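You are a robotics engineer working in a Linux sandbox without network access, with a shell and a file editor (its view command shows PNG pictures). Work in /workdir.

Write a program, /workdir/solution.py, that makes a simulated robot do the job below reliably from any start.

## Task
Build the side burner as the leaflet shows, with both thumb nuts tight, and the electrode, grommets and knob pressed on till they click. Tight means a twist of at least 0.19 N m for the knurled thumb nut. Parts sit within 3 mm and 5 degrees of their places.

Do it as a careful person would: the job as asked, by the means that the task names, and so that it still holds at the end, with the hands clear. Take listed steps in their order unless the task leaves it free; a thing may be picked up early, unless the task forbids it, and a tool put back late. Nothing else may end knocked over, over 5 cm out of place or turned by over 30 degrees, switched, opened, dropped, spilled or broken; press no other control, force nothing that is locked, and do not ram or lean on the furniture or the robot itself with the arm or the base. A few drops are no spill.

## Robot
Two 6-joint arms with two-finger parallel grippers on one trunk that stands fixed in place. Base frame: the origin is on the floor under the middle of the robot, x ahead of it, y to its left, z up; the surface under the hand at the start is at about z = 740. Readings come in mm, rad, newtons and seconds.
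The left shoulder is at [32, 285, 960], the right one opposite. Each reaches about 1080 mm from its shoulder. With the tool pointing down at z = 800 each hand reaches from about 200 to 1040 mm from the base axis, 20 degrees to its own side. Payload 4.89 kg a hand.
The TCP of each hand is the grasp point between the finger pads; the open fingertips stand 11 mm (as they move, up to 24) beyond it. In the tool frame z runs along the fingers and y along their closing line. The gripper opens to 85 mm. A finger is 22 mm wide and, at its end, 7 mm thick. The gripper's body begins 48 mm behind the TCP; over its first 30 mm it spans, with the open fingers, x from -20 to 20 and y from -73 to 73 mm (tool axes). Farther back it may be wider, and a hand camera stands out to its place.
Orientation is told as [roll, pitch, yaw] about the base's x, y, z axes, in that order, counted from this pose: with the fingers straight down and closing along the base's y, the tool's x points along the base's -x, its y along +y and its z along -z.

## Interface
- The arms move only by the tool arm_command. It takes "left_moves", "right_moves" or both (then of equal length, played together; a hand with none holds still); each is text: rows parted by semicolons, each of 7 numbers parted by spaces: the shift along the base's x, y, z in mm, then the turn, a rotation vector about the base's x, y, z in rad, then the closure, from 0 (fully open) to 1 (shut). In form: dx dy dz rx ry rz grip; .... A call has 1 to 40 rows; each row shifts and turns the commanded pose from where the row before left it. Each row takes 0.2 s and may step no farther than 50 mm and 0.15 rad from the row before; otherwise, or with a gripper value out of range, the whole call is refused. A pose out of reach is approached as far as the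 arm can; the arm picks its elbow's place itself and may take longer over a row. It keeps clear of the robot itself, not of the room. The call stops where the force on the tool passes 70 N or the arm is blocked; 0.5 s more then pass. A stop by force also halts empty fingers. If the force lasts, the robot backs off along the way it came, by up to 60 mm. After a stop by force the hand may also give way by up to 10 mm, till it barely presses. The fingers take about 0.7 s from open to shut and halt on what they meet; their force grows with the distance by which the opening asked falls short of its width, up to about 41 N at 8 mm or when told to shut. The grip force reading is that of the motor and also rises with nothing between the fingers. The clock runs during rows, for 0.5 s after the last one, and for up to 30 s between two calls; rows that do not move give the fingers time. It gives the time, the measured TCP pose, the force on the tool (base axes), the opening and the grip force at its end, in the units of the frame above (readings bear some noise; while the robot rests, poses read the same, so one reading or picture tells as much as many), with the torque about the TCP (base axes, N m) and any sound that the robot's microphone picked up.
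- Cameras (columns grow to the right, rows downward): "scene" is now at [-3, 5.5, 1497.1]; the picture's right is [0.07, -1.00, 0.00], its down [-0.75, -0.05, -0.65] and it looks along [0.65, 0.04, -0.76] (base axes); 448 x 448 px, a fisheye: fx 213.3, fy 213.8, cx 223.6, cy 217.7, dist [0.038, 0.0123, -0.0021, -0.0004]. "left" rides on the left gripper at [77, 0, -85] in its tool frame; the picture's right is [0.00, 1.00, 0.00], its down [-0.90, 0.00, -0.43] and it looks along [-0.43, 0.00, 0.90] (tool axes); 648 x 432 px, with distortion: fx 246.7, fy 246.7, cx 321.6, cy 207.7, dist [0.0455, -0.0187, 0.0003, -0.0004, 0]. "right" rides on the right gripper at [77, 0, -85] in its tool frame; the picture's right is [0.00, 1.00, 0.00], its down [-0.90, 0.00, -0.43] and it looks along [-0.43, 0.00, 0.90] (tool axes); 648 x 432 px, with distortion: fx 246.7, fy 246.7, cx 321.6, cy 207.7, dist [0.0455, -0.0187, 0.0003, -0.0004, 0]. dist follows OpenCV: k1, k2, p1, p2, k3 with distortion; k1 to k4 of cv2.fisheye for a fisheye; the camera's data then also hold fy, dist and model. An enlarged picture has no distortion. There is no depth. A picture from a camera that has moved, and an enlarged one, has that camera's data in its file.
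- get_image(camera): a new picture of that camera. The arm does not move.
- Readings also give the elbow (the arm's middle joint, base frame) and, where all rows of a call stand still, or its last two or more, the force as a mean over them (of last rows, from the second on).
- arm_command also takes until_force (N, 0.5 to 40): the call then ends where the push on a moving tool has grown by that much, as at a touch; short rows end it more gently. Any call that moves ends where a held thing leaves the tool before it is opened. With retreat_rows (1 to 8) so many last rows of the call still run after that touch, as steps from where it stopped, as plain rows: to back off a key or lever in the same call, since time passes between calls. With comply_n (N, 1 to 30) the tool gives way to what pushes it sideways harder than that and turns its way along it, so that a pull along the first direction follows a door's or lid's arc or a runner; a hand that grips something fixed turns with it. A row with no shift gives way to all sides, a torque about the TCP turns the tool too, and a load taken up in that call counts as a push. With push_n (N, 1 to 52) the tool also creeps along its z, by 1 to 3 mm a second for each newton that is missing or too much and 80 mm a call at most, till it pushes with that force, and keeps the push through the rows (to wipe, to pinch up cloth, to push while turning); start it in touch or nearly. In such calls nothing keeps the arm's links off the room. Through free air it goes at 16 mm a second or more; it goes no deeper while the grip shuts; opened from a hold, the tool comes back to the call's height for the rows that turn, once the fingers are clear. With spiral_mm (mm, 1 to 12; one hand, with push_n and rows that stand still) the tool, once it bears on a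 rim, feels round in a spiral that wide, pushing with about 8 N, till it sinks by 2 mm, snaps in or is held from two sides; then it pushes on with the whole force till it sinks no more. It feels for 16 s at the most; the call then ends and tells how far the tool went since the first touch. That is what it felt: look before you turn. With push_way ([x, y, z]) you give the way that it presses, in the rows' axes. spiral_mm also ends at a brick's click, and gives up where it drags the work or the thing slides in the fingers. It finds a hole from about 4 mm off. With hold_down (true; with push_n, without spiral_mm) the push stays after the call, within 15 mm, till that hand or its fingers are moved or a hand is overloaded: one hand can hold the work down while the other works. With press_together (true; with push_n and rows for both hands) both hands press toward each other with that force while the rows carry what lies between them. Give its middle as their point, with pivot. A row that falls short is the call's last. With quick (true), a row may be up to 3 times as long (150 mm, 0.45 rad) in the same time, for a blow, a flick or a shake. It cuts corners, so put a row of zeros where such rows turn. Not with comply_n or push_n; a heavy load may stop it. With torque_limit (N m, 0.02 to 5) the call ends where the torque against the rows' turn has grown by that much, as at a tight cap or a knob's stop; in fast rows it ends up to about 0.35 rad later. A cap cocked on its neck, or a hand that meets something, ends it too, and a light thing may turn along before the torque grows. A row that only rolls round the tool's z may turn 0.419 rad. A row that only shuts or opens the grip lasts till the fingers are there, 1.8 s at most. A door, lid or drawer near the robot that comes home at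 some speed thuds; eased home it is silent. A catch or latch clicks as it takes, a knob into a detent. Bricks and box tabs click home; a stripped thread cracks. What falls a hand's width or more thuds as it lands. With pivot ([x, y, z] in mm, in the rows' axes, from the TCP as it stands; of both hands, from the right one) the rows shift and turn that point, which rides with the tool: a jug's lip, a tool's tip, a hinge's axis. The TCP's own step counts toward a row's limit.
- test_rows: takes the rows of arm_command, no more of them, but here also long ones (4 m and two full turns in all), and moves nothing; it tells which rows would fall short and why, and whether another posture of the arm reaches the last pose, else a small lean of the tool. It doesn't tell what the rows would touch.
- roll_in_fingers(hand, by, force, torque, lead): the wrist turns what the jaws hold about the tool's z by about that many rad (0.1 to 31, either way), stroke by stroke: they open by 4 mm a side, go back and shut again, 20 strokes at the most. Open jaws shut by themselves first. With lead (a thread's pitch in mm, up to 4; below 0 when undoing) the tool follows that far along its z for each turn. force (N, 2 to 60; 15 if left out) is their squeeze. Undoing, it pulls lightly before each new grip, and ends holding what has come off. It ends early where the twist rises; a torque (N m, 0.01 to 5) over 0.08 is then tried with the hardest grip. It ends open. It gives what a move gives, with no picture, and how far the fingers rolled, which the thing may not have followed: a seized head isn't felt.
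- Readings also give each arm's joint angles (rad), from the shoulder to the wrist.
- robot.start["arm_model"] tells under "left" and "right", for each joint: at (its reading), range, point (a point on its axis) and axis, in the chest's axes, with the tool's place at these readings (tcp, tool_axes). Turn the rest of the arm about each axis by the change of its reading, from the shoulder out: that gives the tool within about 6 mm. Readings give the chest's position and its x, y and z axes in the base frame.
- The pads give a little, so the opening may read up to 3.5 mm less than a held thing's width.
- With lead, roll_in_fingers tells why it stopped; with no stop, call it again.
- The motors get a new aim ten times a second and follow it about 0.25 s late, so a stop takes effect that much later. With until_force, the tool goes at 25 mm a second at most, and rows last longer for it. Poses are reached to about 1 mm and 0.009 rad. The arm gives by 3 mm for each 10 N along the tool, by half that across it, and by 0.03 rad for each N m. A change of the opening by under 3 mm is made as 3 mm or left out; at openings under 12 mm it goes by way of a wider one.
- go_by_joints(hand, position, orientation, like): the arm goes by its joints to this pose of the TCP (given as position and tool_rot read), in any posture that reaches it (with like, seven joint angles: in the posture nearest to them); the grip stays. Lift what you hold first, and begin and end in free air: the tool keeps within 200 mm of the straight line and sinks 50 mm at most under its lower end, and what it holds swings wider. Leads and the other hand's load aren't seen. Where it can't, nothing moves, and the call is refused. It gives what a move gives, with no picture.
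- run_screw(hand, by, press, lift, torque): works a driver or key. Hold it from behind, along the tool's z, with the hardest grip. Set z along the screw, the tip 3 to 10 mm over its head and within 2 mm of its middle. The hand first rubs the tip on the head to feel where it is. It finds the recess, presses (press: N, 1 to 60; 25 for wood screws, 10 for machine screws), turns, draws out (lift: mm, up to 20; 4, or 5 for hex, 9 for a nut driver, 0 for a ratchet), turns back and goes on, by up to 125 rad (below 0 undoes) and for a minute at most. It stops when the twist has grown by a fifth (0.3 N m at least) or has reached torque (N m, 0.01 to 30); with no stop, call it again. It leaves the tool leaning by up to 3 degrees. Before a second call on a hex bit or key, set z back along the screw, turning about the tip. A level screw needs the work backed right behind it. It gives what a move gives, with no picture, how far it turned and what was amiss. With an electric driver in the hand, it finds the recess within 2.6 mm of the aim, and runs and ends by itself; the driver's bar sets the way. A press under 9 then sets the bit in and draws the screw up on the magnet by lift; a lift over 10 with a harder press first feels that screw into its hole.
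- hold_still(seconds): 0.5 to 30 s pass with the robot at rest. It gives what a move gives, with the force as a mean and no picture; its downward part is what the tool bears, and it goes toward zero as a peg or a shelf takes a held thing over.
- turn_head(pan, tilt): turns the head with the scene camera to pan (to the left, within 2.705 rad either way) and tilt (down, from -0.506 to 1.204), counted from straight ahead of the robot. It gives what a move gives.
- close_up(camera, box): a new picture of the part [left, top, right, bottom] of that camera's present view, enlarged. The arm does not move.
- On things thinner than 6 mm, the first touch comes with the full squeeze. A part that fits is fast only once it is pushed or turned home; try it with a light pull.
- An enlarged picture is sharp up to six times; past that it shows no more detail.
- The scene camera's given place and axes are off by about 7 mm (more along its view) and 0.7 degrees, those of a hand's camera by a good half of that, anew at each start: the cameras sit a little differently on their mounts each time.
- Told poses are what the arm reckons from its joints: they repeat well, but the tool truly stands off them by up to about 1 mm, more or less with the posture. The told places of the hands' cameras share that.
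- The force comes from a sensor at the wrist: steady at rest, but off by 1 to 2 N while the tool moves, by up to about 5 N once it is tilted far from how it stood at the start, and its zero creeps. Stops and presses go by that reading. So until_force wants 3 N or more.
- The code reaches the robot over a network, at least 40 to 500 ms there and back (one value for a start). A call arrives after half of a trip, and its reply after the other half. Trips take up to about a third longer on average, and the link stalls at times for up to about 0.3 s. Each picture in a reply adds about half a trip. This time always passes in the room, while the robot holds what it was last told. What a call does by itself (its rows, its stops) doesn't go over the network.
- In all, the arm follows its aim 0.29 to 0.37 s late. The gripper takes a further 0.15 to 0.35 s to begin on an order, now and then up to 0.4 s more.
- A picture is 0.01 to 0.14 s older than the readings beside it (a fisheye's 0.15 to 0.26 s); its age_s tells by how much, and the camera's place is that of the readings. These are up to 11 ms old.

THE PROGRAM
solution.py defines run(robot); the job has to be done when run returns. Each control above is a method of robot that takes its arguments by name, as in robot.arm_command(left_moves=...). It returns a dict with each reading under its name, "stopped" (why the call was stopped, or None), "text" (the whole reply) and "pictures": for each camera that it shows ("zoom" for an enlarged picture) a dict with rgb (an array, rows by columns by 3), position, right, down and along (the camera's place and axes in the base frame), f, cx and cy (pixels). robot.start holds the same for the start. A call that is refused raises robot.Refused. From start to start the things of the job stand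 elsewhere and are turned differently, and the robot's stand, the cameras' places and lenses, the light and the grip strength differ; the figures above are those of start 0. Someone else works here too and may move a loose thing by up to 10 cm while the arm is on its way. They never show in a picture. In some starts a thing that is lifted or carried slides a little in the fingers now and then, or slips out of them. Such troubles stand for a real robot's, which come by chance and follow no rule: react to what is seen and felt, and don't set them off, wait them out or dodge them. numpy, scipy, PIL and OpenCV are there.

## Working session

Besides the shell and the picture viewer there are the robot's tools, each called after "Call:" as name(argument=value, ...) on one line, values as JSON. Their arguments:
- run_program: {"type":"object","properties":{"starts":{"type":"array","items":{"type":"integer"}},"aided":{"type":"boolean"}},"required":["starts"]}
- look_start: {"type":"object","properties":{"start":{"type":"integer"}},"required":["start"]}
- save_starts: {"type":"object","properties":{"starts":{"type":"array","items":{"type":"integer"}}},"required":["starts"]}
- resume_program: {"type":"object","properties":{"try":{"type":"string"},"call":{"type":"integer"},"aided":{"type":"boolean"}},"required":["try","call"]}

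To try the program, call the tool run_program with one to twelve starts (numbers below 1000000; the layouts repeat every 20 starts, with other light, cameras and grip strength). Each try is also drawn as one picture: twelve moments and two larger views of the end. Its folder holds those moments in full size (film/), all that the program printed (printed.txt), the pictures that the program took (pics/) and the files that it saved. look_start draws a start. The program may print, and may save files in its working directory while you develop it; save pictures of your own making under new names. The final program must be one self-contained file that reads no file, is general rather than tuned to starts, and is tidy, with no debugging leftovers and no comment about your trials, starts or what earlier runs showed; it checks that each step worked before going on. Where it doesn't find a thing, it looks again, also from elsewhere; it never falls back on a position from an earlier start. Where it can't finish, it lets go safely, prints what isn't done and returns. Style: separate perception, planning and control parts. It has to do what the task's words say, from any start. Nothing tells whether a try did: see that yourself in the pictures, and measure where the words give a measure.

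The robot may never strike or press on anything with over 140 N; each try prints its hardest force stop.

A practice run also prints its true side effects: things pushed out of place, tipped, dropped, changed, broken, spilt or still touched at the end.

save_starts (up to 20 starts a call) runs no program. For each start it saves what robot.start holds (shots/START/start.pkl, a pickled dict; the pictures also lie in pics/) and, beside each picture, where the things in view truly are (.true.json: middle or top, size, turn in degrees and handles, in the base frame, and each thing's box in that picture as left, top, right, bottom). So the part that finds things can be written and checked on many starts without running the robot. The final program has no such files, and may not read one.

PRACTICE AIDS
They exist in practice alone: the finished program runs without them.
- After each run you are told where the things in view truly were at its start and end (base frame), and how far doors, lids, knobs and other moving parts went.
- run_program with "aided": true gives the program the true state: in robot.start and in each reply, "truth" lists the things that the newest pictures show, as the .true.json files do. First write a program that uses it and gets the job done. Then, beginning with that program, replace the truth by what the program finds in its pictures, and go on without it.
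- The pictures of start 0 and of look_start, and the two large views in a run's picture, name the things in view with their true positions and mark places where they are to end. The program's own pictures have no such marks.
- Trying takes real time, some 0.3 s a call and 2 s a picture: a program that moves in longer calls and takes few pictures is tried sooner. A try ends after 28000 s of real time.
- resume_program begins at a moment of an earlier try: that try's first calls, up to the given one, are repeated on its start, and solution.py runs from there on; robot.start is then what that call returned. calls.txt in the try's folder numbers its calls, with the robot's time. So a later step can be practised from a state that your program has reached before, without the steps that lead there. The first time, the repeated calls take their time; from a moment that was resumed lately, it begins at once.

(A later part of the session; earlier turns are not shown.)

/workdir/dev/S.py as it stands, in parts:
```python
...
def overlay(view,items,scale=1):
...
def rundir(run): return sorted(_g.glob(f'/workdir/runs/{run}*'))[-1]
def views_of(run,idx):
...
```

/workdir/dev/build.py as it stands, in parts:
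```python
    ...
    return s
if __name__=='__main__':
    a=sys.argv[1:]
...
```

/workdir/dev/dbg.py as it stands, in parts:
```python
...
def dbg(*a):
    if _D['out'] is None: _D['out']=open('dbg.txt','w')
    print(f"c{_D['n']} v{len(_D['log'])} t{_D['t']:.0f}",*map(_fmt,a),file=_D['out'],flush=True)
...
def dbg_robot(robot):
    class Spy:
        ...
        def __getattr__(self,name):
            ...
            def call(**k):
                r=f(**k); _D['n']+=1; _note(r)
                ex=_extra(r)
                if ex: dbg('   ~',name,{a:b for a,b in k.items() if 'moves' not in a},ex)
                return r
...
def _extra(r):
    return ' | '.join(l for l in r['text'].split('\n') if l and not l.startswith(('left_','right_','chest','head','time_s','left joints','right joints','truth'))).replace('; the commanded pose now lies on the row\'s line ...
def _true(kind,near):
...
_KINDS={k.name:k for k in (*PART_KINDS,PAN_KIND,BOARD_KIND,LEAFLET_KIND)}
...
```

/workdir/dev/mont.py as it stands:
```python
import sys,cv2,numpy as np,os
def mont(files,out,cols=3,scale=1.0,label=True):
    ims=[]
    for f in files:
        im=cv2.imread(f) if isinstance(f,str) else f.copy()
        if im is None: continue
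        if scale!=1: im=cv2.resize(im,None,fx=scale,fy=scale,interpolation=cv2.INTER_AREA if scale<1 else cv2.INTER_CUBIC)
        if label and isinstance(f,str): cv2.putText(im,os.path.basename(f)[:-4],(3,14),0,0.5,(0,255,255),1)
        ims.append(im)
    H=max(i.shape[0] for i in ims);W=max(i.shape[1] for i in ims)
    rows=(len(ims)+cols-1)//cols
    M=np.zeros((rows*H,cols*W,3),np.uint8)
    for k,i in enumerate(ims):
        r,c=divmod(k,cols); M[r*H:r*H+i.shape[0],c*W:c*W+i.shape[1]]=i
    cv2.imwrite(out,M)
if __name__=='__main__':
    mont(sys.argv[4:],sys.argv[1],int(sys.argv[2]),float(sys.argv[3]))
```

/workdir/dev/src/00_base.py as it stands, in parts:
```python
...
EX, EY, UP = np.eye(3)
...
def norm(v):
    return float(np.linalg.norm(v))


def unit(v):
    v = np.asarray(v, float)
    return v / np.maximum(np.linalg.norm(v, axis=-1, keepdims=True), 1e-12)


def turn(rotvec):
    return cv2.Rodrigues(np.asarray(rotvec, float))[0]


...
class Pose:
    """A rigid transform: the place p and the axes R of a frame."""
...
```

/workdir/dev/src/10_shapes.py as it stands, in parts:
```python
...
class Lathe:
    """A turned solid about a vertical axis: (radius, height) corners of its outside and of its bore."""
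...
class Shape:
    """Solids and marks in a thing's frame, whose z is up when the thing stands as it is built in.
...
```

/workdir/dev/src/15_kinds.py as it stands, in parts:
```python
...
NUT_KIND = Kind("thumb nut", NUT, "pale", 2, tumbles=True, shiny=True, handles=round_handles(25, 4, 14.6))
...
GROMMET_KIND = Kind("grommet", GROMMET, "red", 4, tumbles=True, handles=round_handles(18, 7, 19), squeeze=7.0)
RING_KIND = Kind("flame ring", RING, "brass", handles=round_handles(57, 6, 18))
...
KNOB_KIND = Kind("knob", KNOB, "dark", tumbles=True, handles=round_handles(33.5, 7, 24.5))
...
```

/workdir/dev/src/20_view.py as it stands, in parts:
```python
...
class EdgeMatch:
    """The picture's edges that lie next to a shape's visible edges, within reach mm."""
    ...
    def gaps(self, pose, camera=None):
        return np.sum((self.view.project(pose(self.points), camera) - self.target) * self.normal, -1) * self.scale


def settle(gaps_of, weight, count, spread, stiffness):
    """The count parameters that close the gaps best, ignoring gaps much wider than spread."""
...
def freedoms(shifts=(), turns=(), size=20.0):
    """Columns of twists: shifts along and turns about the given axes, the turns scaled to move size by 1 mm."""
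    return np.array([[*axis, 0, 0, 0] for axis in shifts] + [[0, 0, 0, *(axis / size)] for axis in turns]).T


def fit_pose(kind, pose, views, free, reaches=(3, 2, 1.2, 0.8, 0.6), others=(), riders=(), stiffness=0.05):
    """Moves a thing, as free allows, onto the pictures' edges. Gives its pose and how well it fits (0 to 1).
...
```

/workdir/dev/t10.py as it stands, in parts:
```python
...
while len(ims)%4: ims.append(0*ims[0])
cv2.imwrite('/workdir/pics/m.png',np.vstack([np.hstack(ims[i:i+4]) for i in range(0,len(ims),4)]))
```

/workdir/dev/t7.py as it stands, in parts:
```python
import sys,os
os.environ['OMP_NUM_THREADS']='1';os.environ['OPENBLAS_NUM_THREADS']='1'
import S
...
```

View /workdir/runs/015_start0/film.png

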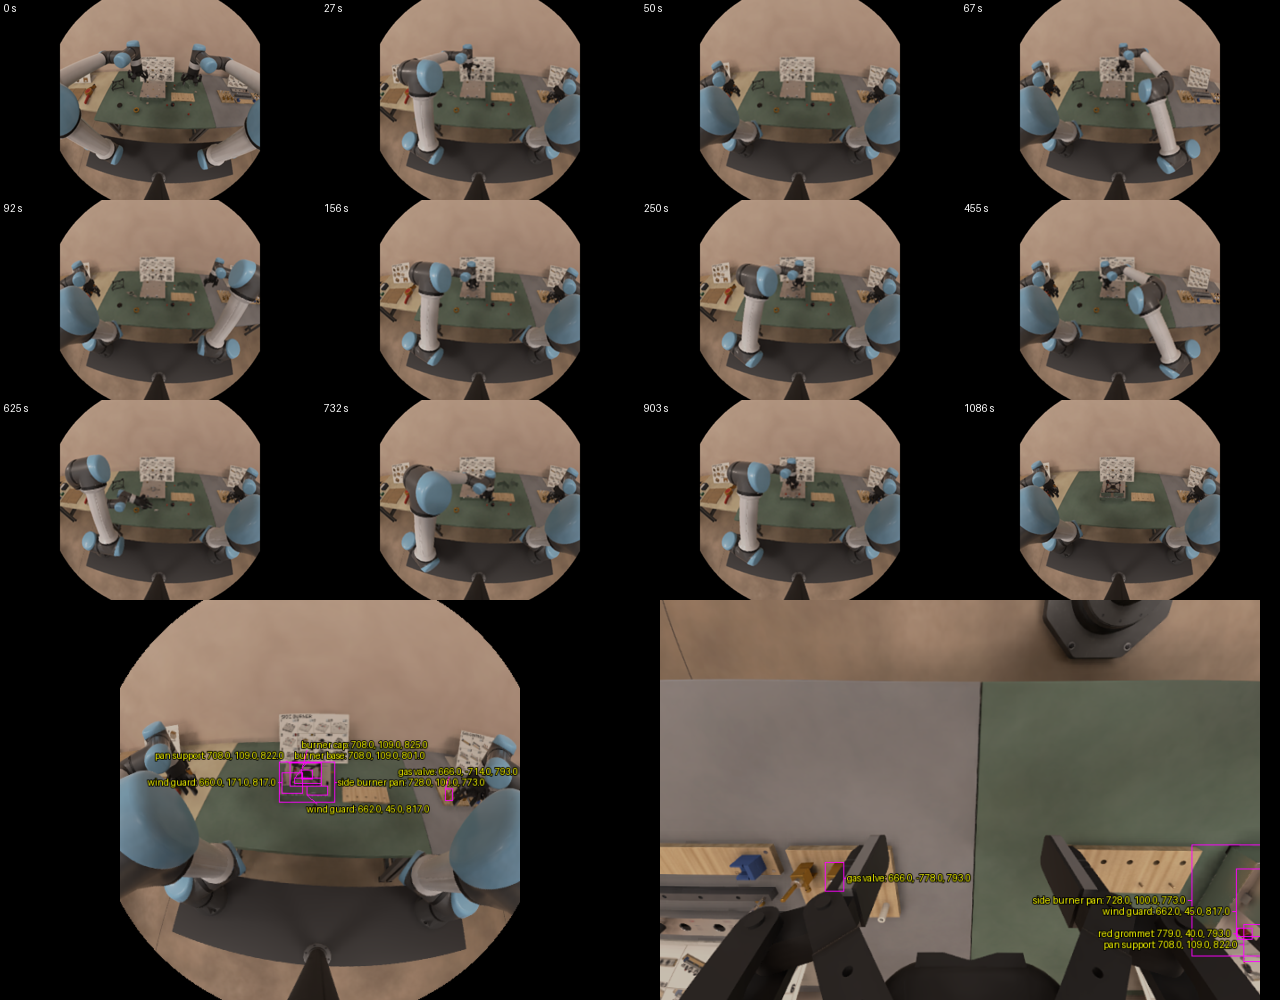

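```bash
cd /workdir/dev; python - <<'EOF'
p='dbg.py'; s=open(p).read()
s=s.replace("if ex: dbg('   ~',name,{a:b for a,b in k.items() if 'moves' not in a},ex)","if ex and name not in ('get_image','close_up'): dbg('   ~',name[:4],*[f'{a}={b}' for a,b in k.items() if a in ('until_force','push_n','spiral_mm','by')],ex)")
s=s.replace(""".replace('the force on the tool changed by as much as was asked','FORCE')[:400]""",""".replace('the force on the tool changed by as much as was asked','FORCE').replace('it sank and bears again, or is held from two sides','SANK').replace('tool went since the first touch','went').replace('the twist at the wrist rose to the torque asked for','TIGHT')[:300]""")
open(p,'w').write(s)
EOF
cat > lg <<'EOF'
#!/bin/bash
grep -v '   @\|checkpoint\|get_image\|close_up' /workdir/runs/$1*/dbg.txt | cut -c1-${W:-220}
EOF
chmod +x lg; ./lg 015_start6; ./lg 015_start16 | grep -A12 'studied . electrode' | head -14; ./lg 015_start16 | grep calib;  ./lg 015_start7 | grep 'calib\|heard\|spiral\|pressed\|touched\|held . \|gripped . .*w 1[0-9]'; cat /workdir/runs/015_start7/printed.txt
```

```text
c15 v7 t26 calibrated left [3.1 1.6 -5.0] [-0.000507 0.00235 -0.00853] [625.1 -40.9 790.0] 1.505 0.369
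c29 v14 t53 calibrated left [3.6 2.0 -4.9] [0.0 -0.0 -0.00553] [624.9 -41.1 790.1] 1.503 0.385
c43 v21 t81 calibrated left [3.7 1.2 -5.0] [-0.00167 -0.000815 -0.00486] [625.2 -41.0 789.8] 1.501 0.378
c123 v52 t569 studied r electrode [458.1 3.6 746.0] moved [-2.0 -0.4 0.0] tilt 90. yaw -169.3 s 0.613 TRUE [0.9 0.4 0.0] 90 11. (740. 752.)
c128 v54 t584 studied l electrode [460.4 3.0 746.0] moved [2.3 -0.5 0.0] tilt 90. yaw -169.1 s 0.644 TRUE [-1.4 1.0 0.0] 90 11. (740. 752.)
c128 v54 t584 == transfer electrode left cost 12.083 grasp [442.0 -0.5 763.6] (-2.951 [0.2 -1.0 0.0]) put [637.4 142.7 819.7] (-1.146 [-0.5 -0.2 0.0]) seat
c130 v55 t593     confirm [0.3 0.2 0.0] 0.79 0.64
c131 v55 t596    ~ arm_command {'until_force': 5.0} left hand out of reach, approached as far as the arm can: row 9 (row 9: the arm would meet the robot's body; short by 4.0 mm and 0.0 rad)
c137 v57 t608 studied l electrode [460.3 3.1 746.0] moved [-0.3 -0.1 0.0] tilt 90. yaw -169.2 s 0.646 TRUE [-1.3 0.9 0.0] 90 11. (740. 752.)
c137 v57 t608 == transfer electrode left cost 12.083 grasp [442.0 -0.5 763.6] (-2.952 [0.2 -1.0 0.0]) put [637.4 142.7 819.7] (-1.146 [-0.5 -0.2 0.0]) seat
c139 v58 t617     confirm [0.2 0.09 0.0] 0.79 0.64
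c140 v58 t620    ~ arm_command {'until_force': 5.0} left hand out of reach, approached as far as the arm can: row 10 (row 10: the arm would meet the robot's body; short by 4.0 mm and 0.0 rad)
c146 v60 t633 studied l electrode [460.4 3.0 746.0] moved [-0.2 -0.1 0.0] tilt 90. yaw -169.1 s 0.627 TRUE [-1.4 1.0 0.0] 90 11. (740. 752.)
c146 v60 t633 == transfer electrode left cost 12.083 grasp [442.0 -0.5 763.6] (-2.951 [0.2 -1.0 0.0]) put [637.4 142.7 819.7] (-1.146 [-0.5 -0.2 0.0]) seat
c148 v61 t641     confirm [0.2 0.2 0.0] 0.79 0.63
c149 v61 t644    ~ arm_command {'until_force': 5.0} left hand out of reach, approached as far as the arm can: row 9 (row 9: the arm would meet the robot's body; short by 4.0 mm and 0.0 rad)
c155 v63 t657 studied l electrode [460.3 2.9 746.0] moved [-0.2 -0.4 0.0] tilt 90. yaw -169.1 s 0.638 TRUE [-1.3 1.1 0.0] 90 11. (740. 752.)
c15 v7 t29 calibrated left [-0.4 3.9 -3.8] [0.0115 0.00666 0.00562] [643.1 80.9 790.0] 3.043 0.537
c42 v20 t76 calibrated right [-0.2 -2.1 5.0] [0.00504 0.00714 0.00212] [640.8 81.7 790.0] 3.043 0.539
c15 v7 t26 calibrated left [3.1 -2.2 -3.6] [-0.00245 -0.00438 -0.00148] [654.0 50.5 789.8] -1.619 0.65
c42 v20 t68 calibrated right [3.1 2.1 2.7] [0.0 0.00221 -0.00396] [655.5 51.6 790.0] -1.619 0.605
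c66 v30 t139 held l burner base [655.3 50.4 834.4] moved [0.5 -0.9 -0.7] tilt 0.7 yaw 87.3 s 1. TRUE [0.7 0.6 0.6] 0 -93. (823. 846.)
c71 v33 t146 touched l d [0.0384 -0.0871 -0.5] r [-0.00345 -0.000651 -0.00136] F [0.0 0.4 0.7] w 54. g [32.4]
c86 v38 t175 held r thumb nut [657.1 112.6 830.7] moved [0.4 0.5 -0.7] tilt 0.9 yaw 27.3 s 1. TRUE [-1.1 -0.6 1.3] 1 -92. (824. 840.)
c91 v41 t180 touched r d [0.1 -0.2 5.2] r [-0.00081 0.000892 -0.000864] F [-0.3 -0.2 0.4] w 23.9 g [32.5]
c108 v46 t364 held r thumb nut [652.3 -10.7 829.3] moved [0.0301 0.1 -1.5] tilt 1.7 yaw 41.9 s 1. TRUE [-1.3 -0.3 0.7] 1 118. (823. 838.)
c113 v49 t369 touched r d [0.5 0.0355 5.5] r [-0.0 -0.00403 -0.00215] F [0.0 -0.1 -0.5] w 23.9 g [32.2]
c127 v53 t550 gripped r d [0.6 0.3 -0.3] r [0.0 0.0 -0.00515] F [-1.8 0.5 1.4] w 12. g [33.1]
c130 v54 t557 held r electrode [610.5 53.3 831.1] moved [0.2 0.1 -0.2] tilt 0.9 yaw 27.1 s 1. TRUE [-0.5 -0.3 -0.1] 1 -149. (811. 851.)
c135 v57 t563 touched r d [0.0459 0.2 1.1] r [-0.00599 -0.0036 -0.0016] F [-1.4 -2.3 -0.2] w 12. g [32.9]
c136 v57 t566    ~ arm_command {'push_n': 36.0, 'push_way': [0.0, 0.0, -1.0]} heard: snap
c136 v57 t566 pressed r d [0.8 0.00053 -4.3] r [0.0114 -0.0261 -0.00268] F [-5.7 -7.2 35.4] w 12. g [32.2]
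c147 v61 t585 gripped r d [0.0959 0.1 0.2] r [-0.00184 -0.00683 -0.00161] F [-0.9 -1.2 -1.0] w 13.7 g [11.5]
c150 v62 t590 held r grommet [587.7 124.2 820.6] moved [0.2 -0.4 -1.2] tilt 1.4 yaw 11.9 s 1. TRUE [-1.7 -0.2 1.4] 1 109. (812. 831.)
c155 v65 t596 touched r d [0.7 0.0571 0.3] r [-0.00225 -0.00349 -0.000787] F [-0.8 -0.9 -0.3] w 16.4 g [21.2]
c156 v65 t599    ~ arm_command {'push_n': 36.0, 'push_way': [0.0, 0.0, -1.0]} heard: snap
c156 v65 t599 pressed r d [1.4 0.4 -3.2] r [-0.00116 -0.00921 -0.00388] F [-7.4 -9.0 37.3] w 18.1 g [22.3]
c167 v69 t619 gripped r d [0.8 0.1 0.6] r [-0.0 0.00446 0.0] F [-1.5 -1.0 -1.2] w 13.7 g [11.1]
c170 v70 t624 held r grommet [583.5 -15.4 820.5] moved [0.4 -0.0867 -1.2] tilt 2.4 yaw 12.3 s 1. TRUE [-0.5 -0.6 0.5] 0 20. (812. 831.)
c175 v73 t630 touched r d [0.5 -0.2 0.9] r [-0.00402 0.00146 -0.00272] F [-0.4 -1.0 0.2] w 16.8 g [20.3]
c176 v73 t632    ~ arm_command {'push_n': 36.0, 'push_way': [0.0, 0.0, -1.0]} heard: snap
c176 v73 t632 pressed r d [1.0 0.3 -3.0] r [-0.00146 -0.00433 0.0] F [-5.5 -2.9 34.3] w 18.1 g [21.4]
c187 v77 t652 gripped r d [0.7 0.3 0.8] r [0.00523 -0.00507 -0.00159] F [-1.0 -1.4 1.3] w 14.5 g [12.0]
c190 v78 t658 held r grommet [721.7 -22.8 820.5] moved [0.3 -0.3 -1.4] tilt 2.2 yaw -2.9 s 1. TRUE [-1.7 -0.2 0.5] 1 -59. (812. 831.)
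c195 v81 t664 touched r d [1.2 -0.3 0.5] r [-0.00231 0.0045 -0.00079] F [-0.8 -0.9 0.1] w 18.1 g [24.5]
c196 v81 t667    ~ arm_command {'push_n': 36.0, 'push_way': [0.0, 0.0, -1.0]} heard: snap
c196 v81 t667 pressed r d [1.5 -0.5 -3.3] r [-0.0013 -0.00622 -0.000969] F [-9.7 -6.8 39.7] w 18.1 g [32.6]
c207 v85 t687 gripped r d [0.4 -0.0409 0.5] r [-0.007 -0.00199 -0.00301] F [-1.2 -0.1 -1.1] w 13.7 g [11.4]
c210 v86 t694 held r grommet [728.3 117.7 820.0] moved [-0.2 -0.4 -1.3] tilt 2.4 yaw -2.7 s 1. TRUE [-1.3 0.3 1.0] 1 -70. (811. 831.)
c215 v89 t700 touched r d [0.7 -0.4 0.4] r [-0.00525 -0.00519 -0.00181] F [-0.2 -0.8 -0.8] w 16.4 g [20.3]
c216 v89 t702    ~ arm_command {'push_n': 36.0, 'push_way': [0.0, 0.0, -1.0]} heard: snap
c216 v89 t702 pressed r d [1.0 -0.5 -3.4] r [-0.0024 -0.00833 -0.0017] F [-7.4 -7.9 35.7] w 18.1 g [21.5]
c231 v94 t732 held l flame ring [654.2 51.7 844.1] moved [-0.6 0.4 1.0] tilt 0.2 yaw -17.5 s 1. TRUE [1.8 0.3 -1.1] 0 -29. (834. 853.)
c236 v97 t738 touched l d [-0.0988 -0.2 1.0] r [0.00566 -0.0 -0.00169] F [-0.7 0.9 -1.6] w 58. g [32.5]
c250 v102 t762 held l burner cap [653.2 49.6 853.5] moved [0.4 -0.3 -0.3] tilt 0.2 yaw -32.6 s 1. TRUE [0.8 0.4 0.5] 0 139. (846. 862.)
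c255 v105 t769 touched l d [0.7 0.2 -0.3] r [-0.00264 -0.00413 -0.0] F [-0.8 0.9 0.7] w 57.1 g [32.7]
c269 v110 t792 held l pan support [653.5 48.8 850.9] moved [1.0 -1.3 -0.8] tilt 0.6 yaw -2.9 s 1. TRUE [1.5 0.2 1.1] 0 -3. (824. 879.)
c274 v113 t799 touched l d [0.5 0.1 -1.4] r [-0.00153 -0.00408 -0.00521] F [-0.6 0.1 -5.5] w 6.1 g [32.3]
c289 v118 t831 held r wind guard [697.1 -12.8 851.1] moved [0.0239 0.5 -0.0186] tilt 0.1 yaw 87.2 s 1. TRUE [-0.0705 -2.2 -0.0938] 0 177. (823. 879.)
c294 v121 t837 touched r d [0.2 0.2 -0.0811] r [-0.00222 -0.00396 -0.00399] F [0.1 -0.6 -1.3] w 2.7 g [28.7]
c308 v126 t861 held r wind guard [705.1 111.2 851.6] moved [0.0544 1.2 -0.0393] tilt 0.3 yaw 177.3 s 1. TRUE [0.9 -1.2 0.4] 0 -93. (824. 880.)
c313 v129 t868 touched r d [0.4 0.0347 -0.2] r [0.0 0.00177 -0.00185] F [-1.6 -0.5 -0.5] w 2.7 g [28.0]
c327 v134 t896 held r knob [537.1 -19.6 844.3] moved [1.4 -1.2 2.5] tilt 2. yaw -92.9 s 1. TRUE [-2.1 1.6 -3.3] 0 -93. (828. 855.)
c332 v137 t901 touched r d [-0.0278 -0.5 15.4] r [-0.00251 -0.00392 -0.0] F [0.1 -1.0 -1.2] w 38.4 g [33.3]
c333 v137 t904    ~ arm_command {'push_n': 10.0, 'push_way': [0.0, 0.0, -1.0], 'spiral_mm': 3.0} the right tool went since the first touch: [0.7, -0.5, -9.8] | stopped in row 2 (right hand): it sank and bears again, or i
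c333 v137 t904 spiral r d [1.7 -0.9 4.0] r [-0.00611 -0.00399 0.000723] F [-0.8 -1.6 0.4] w 38.4 g [33.0]
c334 v137 t907    ~ arm_command {'push_n': 36.0, 'push_way': [0.0, 0.0, -1.0]} heard: snap
c334 v137 t907 pressed r d [2.3 -1.4 -7.9] r [-0.00251 -0.00392 -0.0] F [-10.3 -10.3 36.2] w 38.4 g [32.6]
c335 v137 t909    ~ arm_command {} heard: pop
```

```bash
cd /workdir/dev; cat > ov.py <<'EOF'
from S import *
import S,re
def marks(run):
    out=[]
    for l in open(rundir(run)+'/dbg.txt'):
        m=re.match(r'c(\d+) v(\d+) t\d+\s+@ (\w+) (\S+) (.*)',l)
        if m:
            x=np.array(m[5].split(),float); out.append((int(m[2])-1,m[3],S._KINDS[m[4].replace('_',' ')],Pose(x[:3],turn(x[3:]))))
    return out
def sheet(ims,cols=3,scale=1.0,out='/workdir/pics/m.png'): mont(ims,out,cols,scale)
if __name__=='__main__':
    # ov.py kindword run [run..]
    ims=[]
    for run in sys.argv[2:] if (sys:=__import__('sys')) else 0:
        for i,tag,kind,pose in marks(run):
            if kind.name.endswith(sys.argv[1]):
                for v in views_of(run,[i-1,i] if tag=='studied' else [i]): ims.append(overlay(v,[(kind.shape,pose)]))
    sheet(ims[:12])
EOF
python ov.py knob 015_start7 015_start0; grep checkpoint /workdir/runs/015_start7/dbg.txt | tail -3; sed -n 333,340p /workdir/runs/015_start7/calls.txt | cut -c1-300
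```

```text
c277 v114 t802 checkpoint
c297 v122 t840 checkpoint
c316 v130 t871 checkpoint
333 904.0 s arm_command
334 906.8 s arm_command
335 909.1 s arm_command
336 910.9 s arm_command
337 911.1 s close_up
338 917.4 s arm_command
```

View /workdir/pics/m.png

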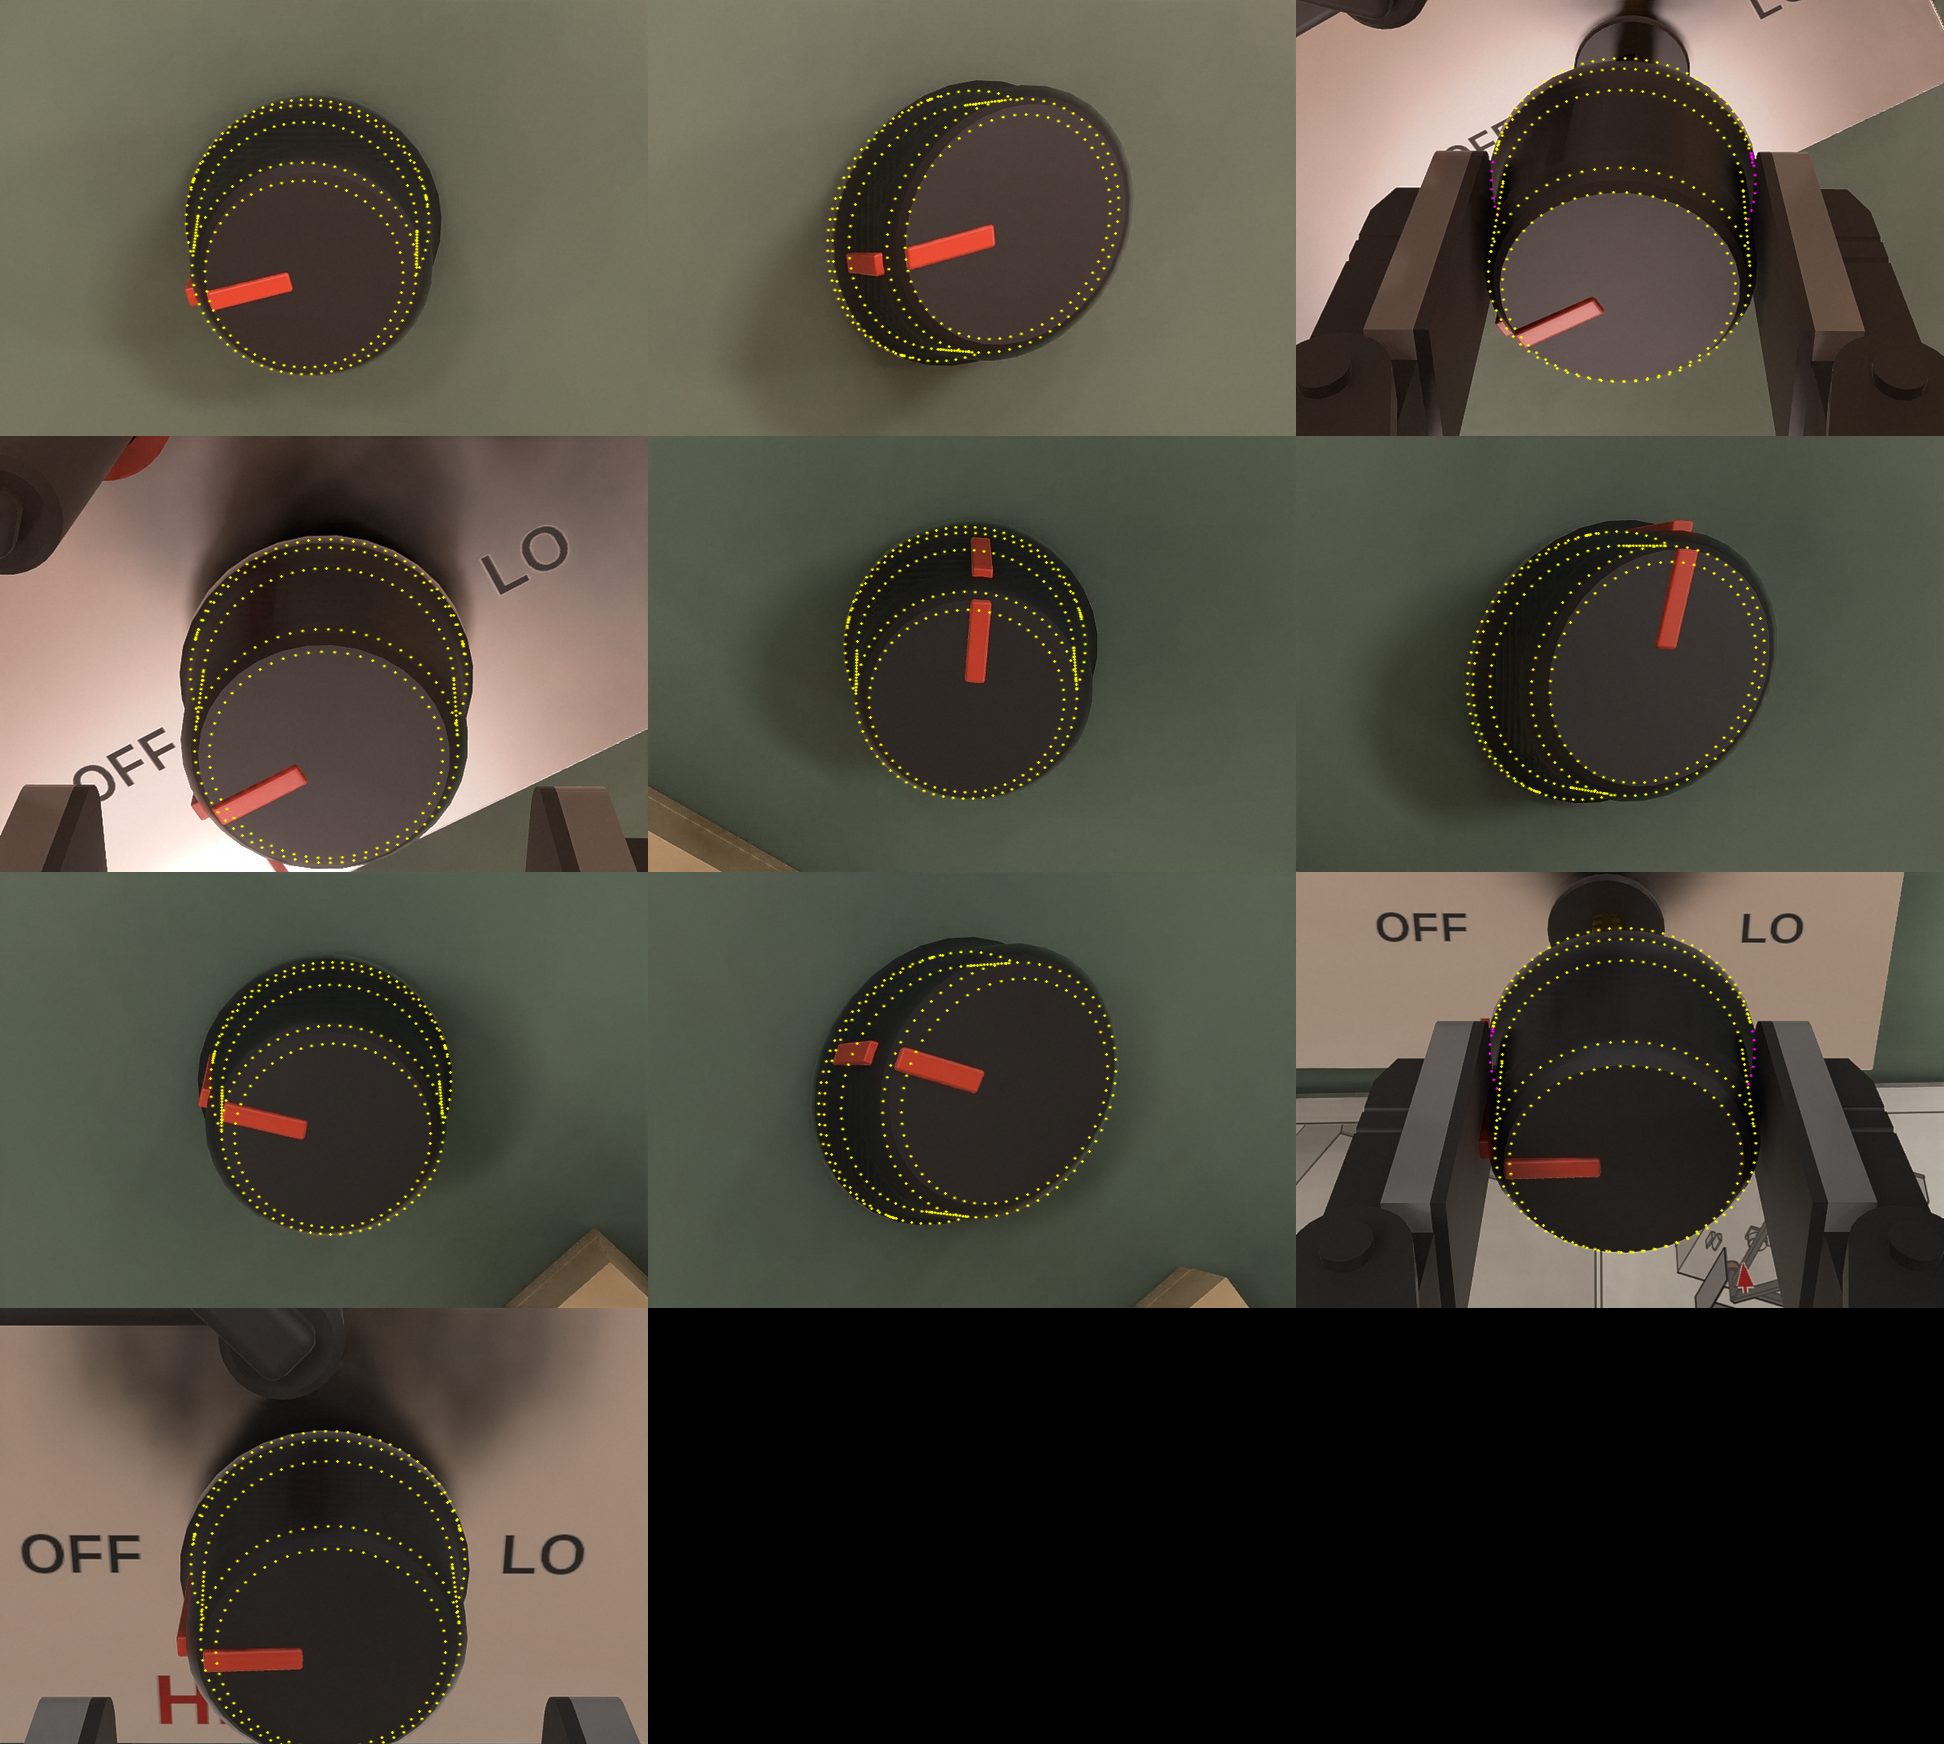

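```bash
cd /workdir/dev; cat > fitshape.py <<'EOF'
import os
os.environ['OMP_NUM_THREADS']='1';os.environ['OPENBLAS_NUM_THREADS']='1'
from ov import *
from t7 import prep
import sys
from scipy.optimize import least_squares
def sets(word,runs):
    out=[]
    for run in runs:
        for i,tag,kind,pose in marks(run):
            if kind.name.endswith(word) and tag in('studied','built'):
                vs=views_of(run,[i-1,i,i+1] if tag=='studied' else [i])
                out.append([[v for v in vs if v.side==vs[0].side and norm(v.eye-pose.p)<320],pose])
    return out
def refine(kind,make,x,data,fixed=()):
    x=np.array(x,float)
    for reach in (1.5,1.2,1.0,0.8,0.6,0.5):
        sh=make(x); kd=replace(kind,shape=sh); rows=[]
        for d in data:
            d[1],s=fit_pose(kd,d[1],d[0],freedoms((EX,EY)),(reach*1.5,reach))
        # per-corner radial / height gaps
        L=sh.solids[0]; corners=np.vstack([L.outside,L.bore])
        res=[]
        for r,z in corners:
            A=[];b=[];w=[]
            for vs,pose in data:
                for v in vs:
                    m=EdgeMatch(v,sh,pose,reach); rr=np.hypot(*m.points[:,:2].T)
                    k=(abs(rr-r)<1e-3)&(abs(m.points[:,2]-z)<1e-3)
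                    if not k.any(): continue
                    g=m.gaps(pose); P=m.points.copy()
                    m.points=P+0.1*unit(P*(1,1,0)); gr=(m.gaps(pose)-g)/.1
                    m.points=P+0.1*UP; gz=(m.gaps(pose)-g)/.1
                    A.append(np.c_[gr,gz][k]); b.append(g[k]); w.append(m.weight[k])
            if not A: res.append((0,0,0)); continue
            A,b,w=np.vstack(A),np.concatenate(b),np.concatenate(w)
            dx=settle(lambda p:b+A@p,w,2,reach*0.6,1.0); res.append((*dx,np.mean(w*np.exp(-.5*((b+A@dx)/.3)**2))))
        res=np.array(res); x=x+np.clip(res[:,:2],-.7,.7)*(res[:,2:]>0.12)*fixed
    print(kind.name); print(np.c_[x,res[:,2]].round(2))
    return make(x)
if __name__=='__main__':
    runs=['015_start0','015_start7','015_start16']
    d=sets('knob',runs)
    sh=refine(KNOB_KIND,lambda x:Shape([Lathe(x)],pitch=1.),[(20,0),(20,3.5),(18,5),(17,24.5),(15,26.5)],d,np.array([(1,0),(1,1),(1,1),(1,1),(1,1)]))
    sheet([overlay(v,[(sh,p)]) for vs,p in d for v in vs][:9])
    d=sets('grommet',runs)
    refine(GROMMET_KIND,lambda x:Shape([Lathe(x[:5],x[5:])]),[(4, 0), (5, 1), (5, 7), (9, 7.01), (9, 19),(3.7, 10), (3.7, 17.5), (5.2, 19)],d,np.array([(0,0)]*3+[(1,1)]*2+[(0,0),(1,1),(1,1)]))
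    d=sets('nut',runs)
    refine(NUT_KIND,lambda x:Shape([Lathe(x[:4],x[4:])]),[(8, 0), (8, 4), (12.4, 4.01), (12.4, 14.6),(3.2, 0), (3.2, 14.6)],d,np.array([(0,0)]*2+[(1,1)]*2+[(0,0),(1,1)]))
    d=sets('ring',runs)
    refine(RING_KIND,lambda x:Shape([Lathe(x[:4],x[4:])]),[(19, 0), (19, 6), (28.4, 6.01), (28.4, 18),(15, 0), (15, 16.5), (16.5, 18)],d,np.array([(0,0)]*2+[(1,1)]*2+[(0,0),(1,1),(1,1)]))
EOF
python fitshape.py
```

```text
knob
[[19.15  0.    0.76]
 [19.92  3.99  0.82]
 [17.9   7.96  0.2 ]
 [17.68 21.65  0.5 ]
 [15.09 27.34  0.58]]
grommet
[[ 4.    0.    0.  ]
 [ 5.    1.    0.  ]
 [ 5.    7.    0.  ]
 [ 8.99  7.39  0.85]
 [ 9.01 18.67  0.86]
 [ 3.7  10.    0.45]
 [ 3.71 17.34  0.94]
 [ 4.94 20.82  0.39]]
thumb nut
[[ 8.    0.    0.  ]
 [ 8.    4.    0.  ]
 [11.94  3.45  0.59]
 [12.2  13.99  0.74]
 [ 3.2   0.    0.61]
 [ 3.29 15.11  0.92]]
flame ring
[[19.    0.    0.  ]
 [19.    6.    0.  ]
 [28.33  3.91  0.52]
 [28.96 17.4   0.71]
 [15.    0.    0.76]
 [14.91 16.44  0.88]
 [16.42 18.1   0.77]]
```

View /workdir/pics/m.png

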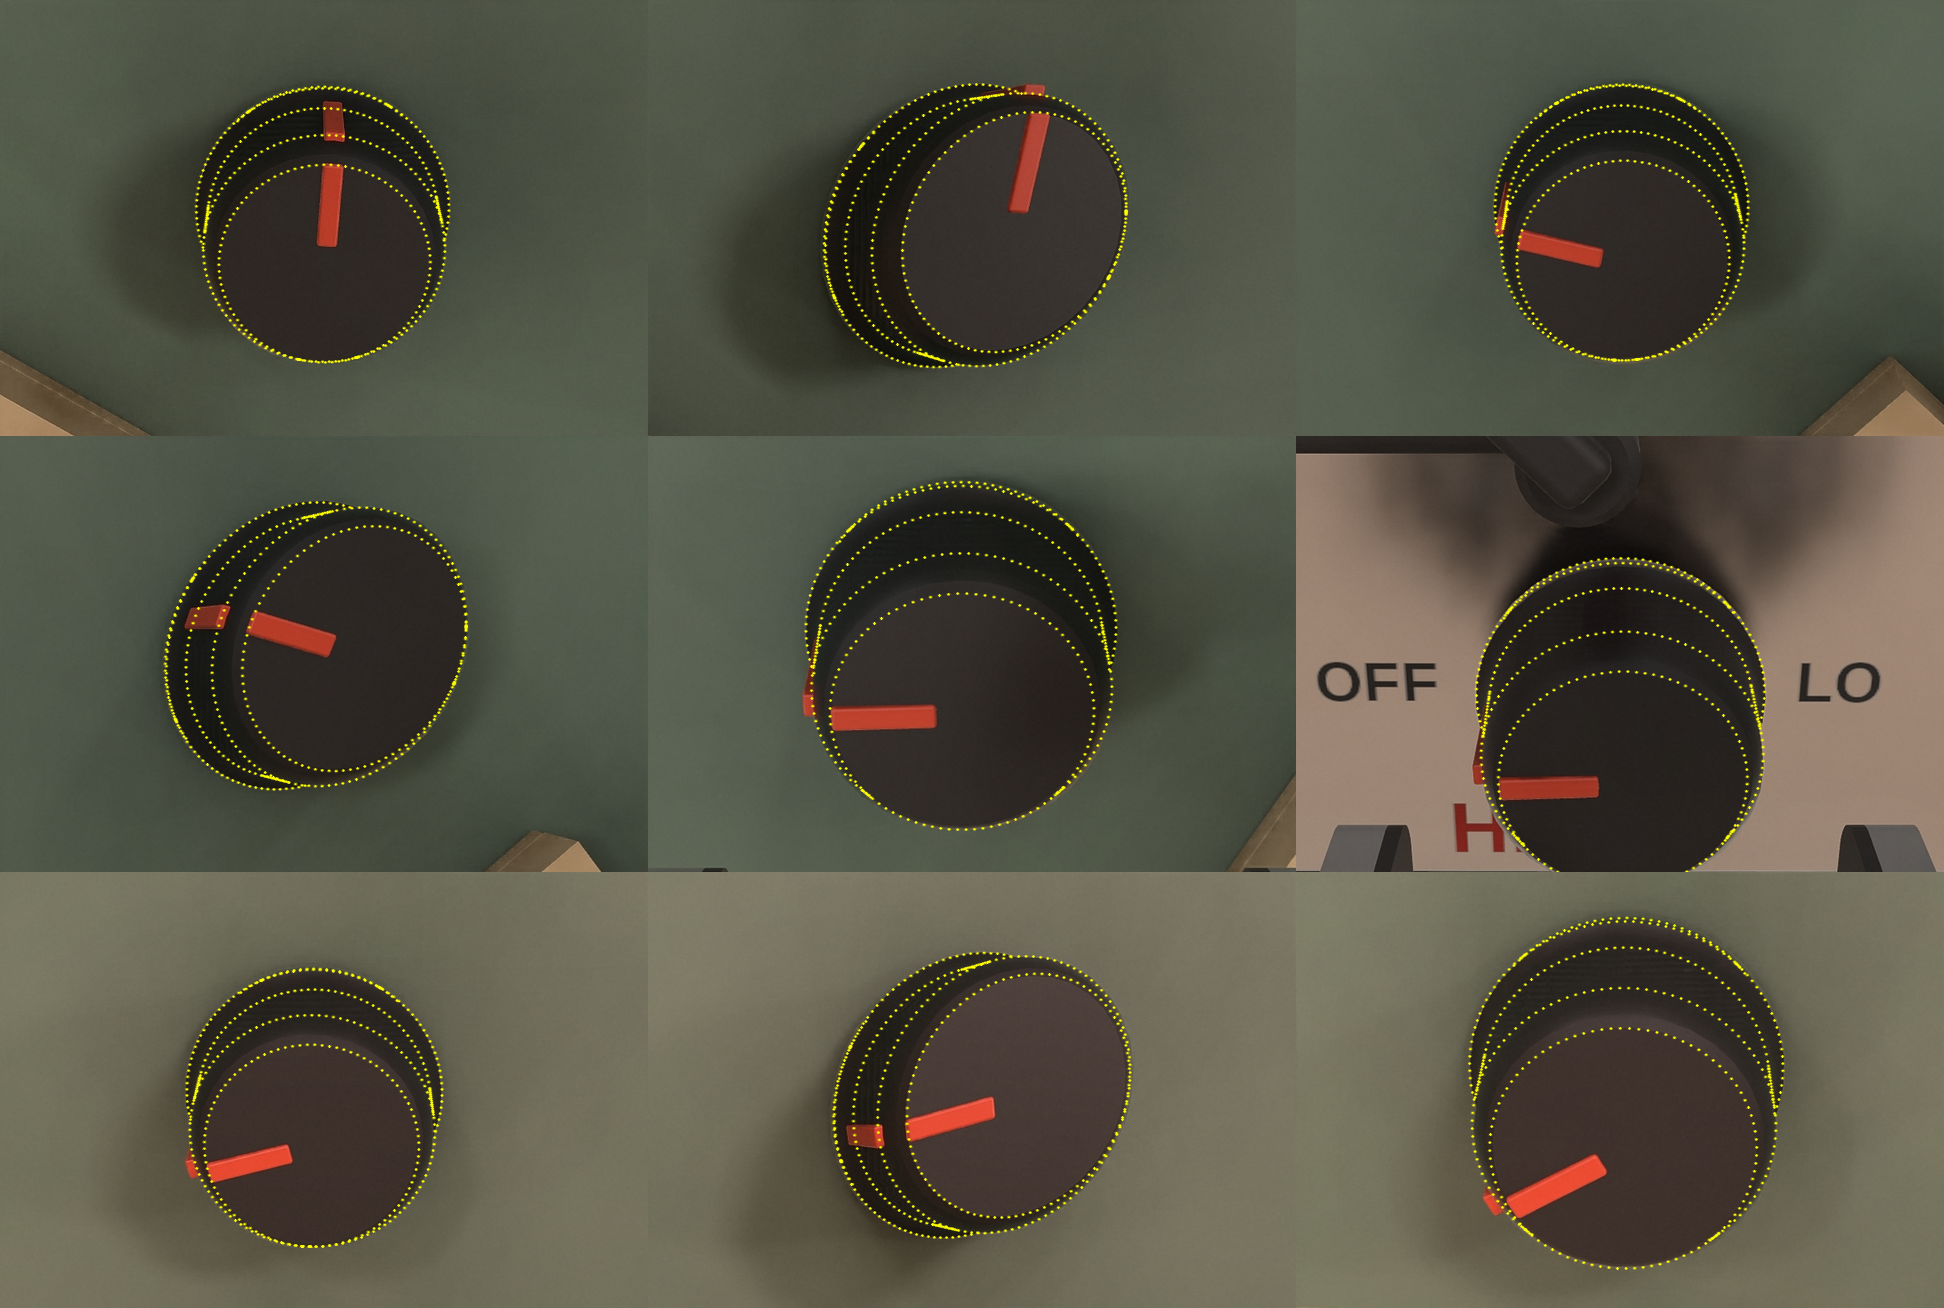

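```bash
cd /workdir/dev; cat > f2.py <<'EOF'
from fitshape import *
runs=['015_start0','015_start7','015_start16']
d=sets('knob',runs)
sh=refine(KNOB_KIND,lambda x:Shape([Lathe(x)],pitch=1.),[(20,0),(20,4),(17.3,24),(15.3,26)],d,np.array([(1,0),(1,0),(1,1),(1,0)]))
d=sets('nut',runs)
refine(NUT_KIND,lambda x:Shape([Lathe(x[:4],x[4:])]),[(8, 0), (8, 4), (12.1, 4.01), (12.2, 14.6),(3.2, 0), (3.2, 14.6)],d,np.array([(0,0)]*2+[(1,0)]*2+[(0,0),(1,0)]))
EOF
python f2.py; python ov.py nut 015_start7 015_start0
```

```text
knob
[[19.24  0.    0.75]
 [19.93  4.    0.85]
 [17.69 21.76  0.5 ]
 [15.   26.    0.53]]
thumb nut
[[ 8.    0.    0.  ]
 [ 8.    4.    0.  ]
 [11.93  4.01  0.58]
 [12.21 14.6   0.72]
 [ 3.2   0.    0.66]
 [ 3.29 14.6   0.9 ]]
```

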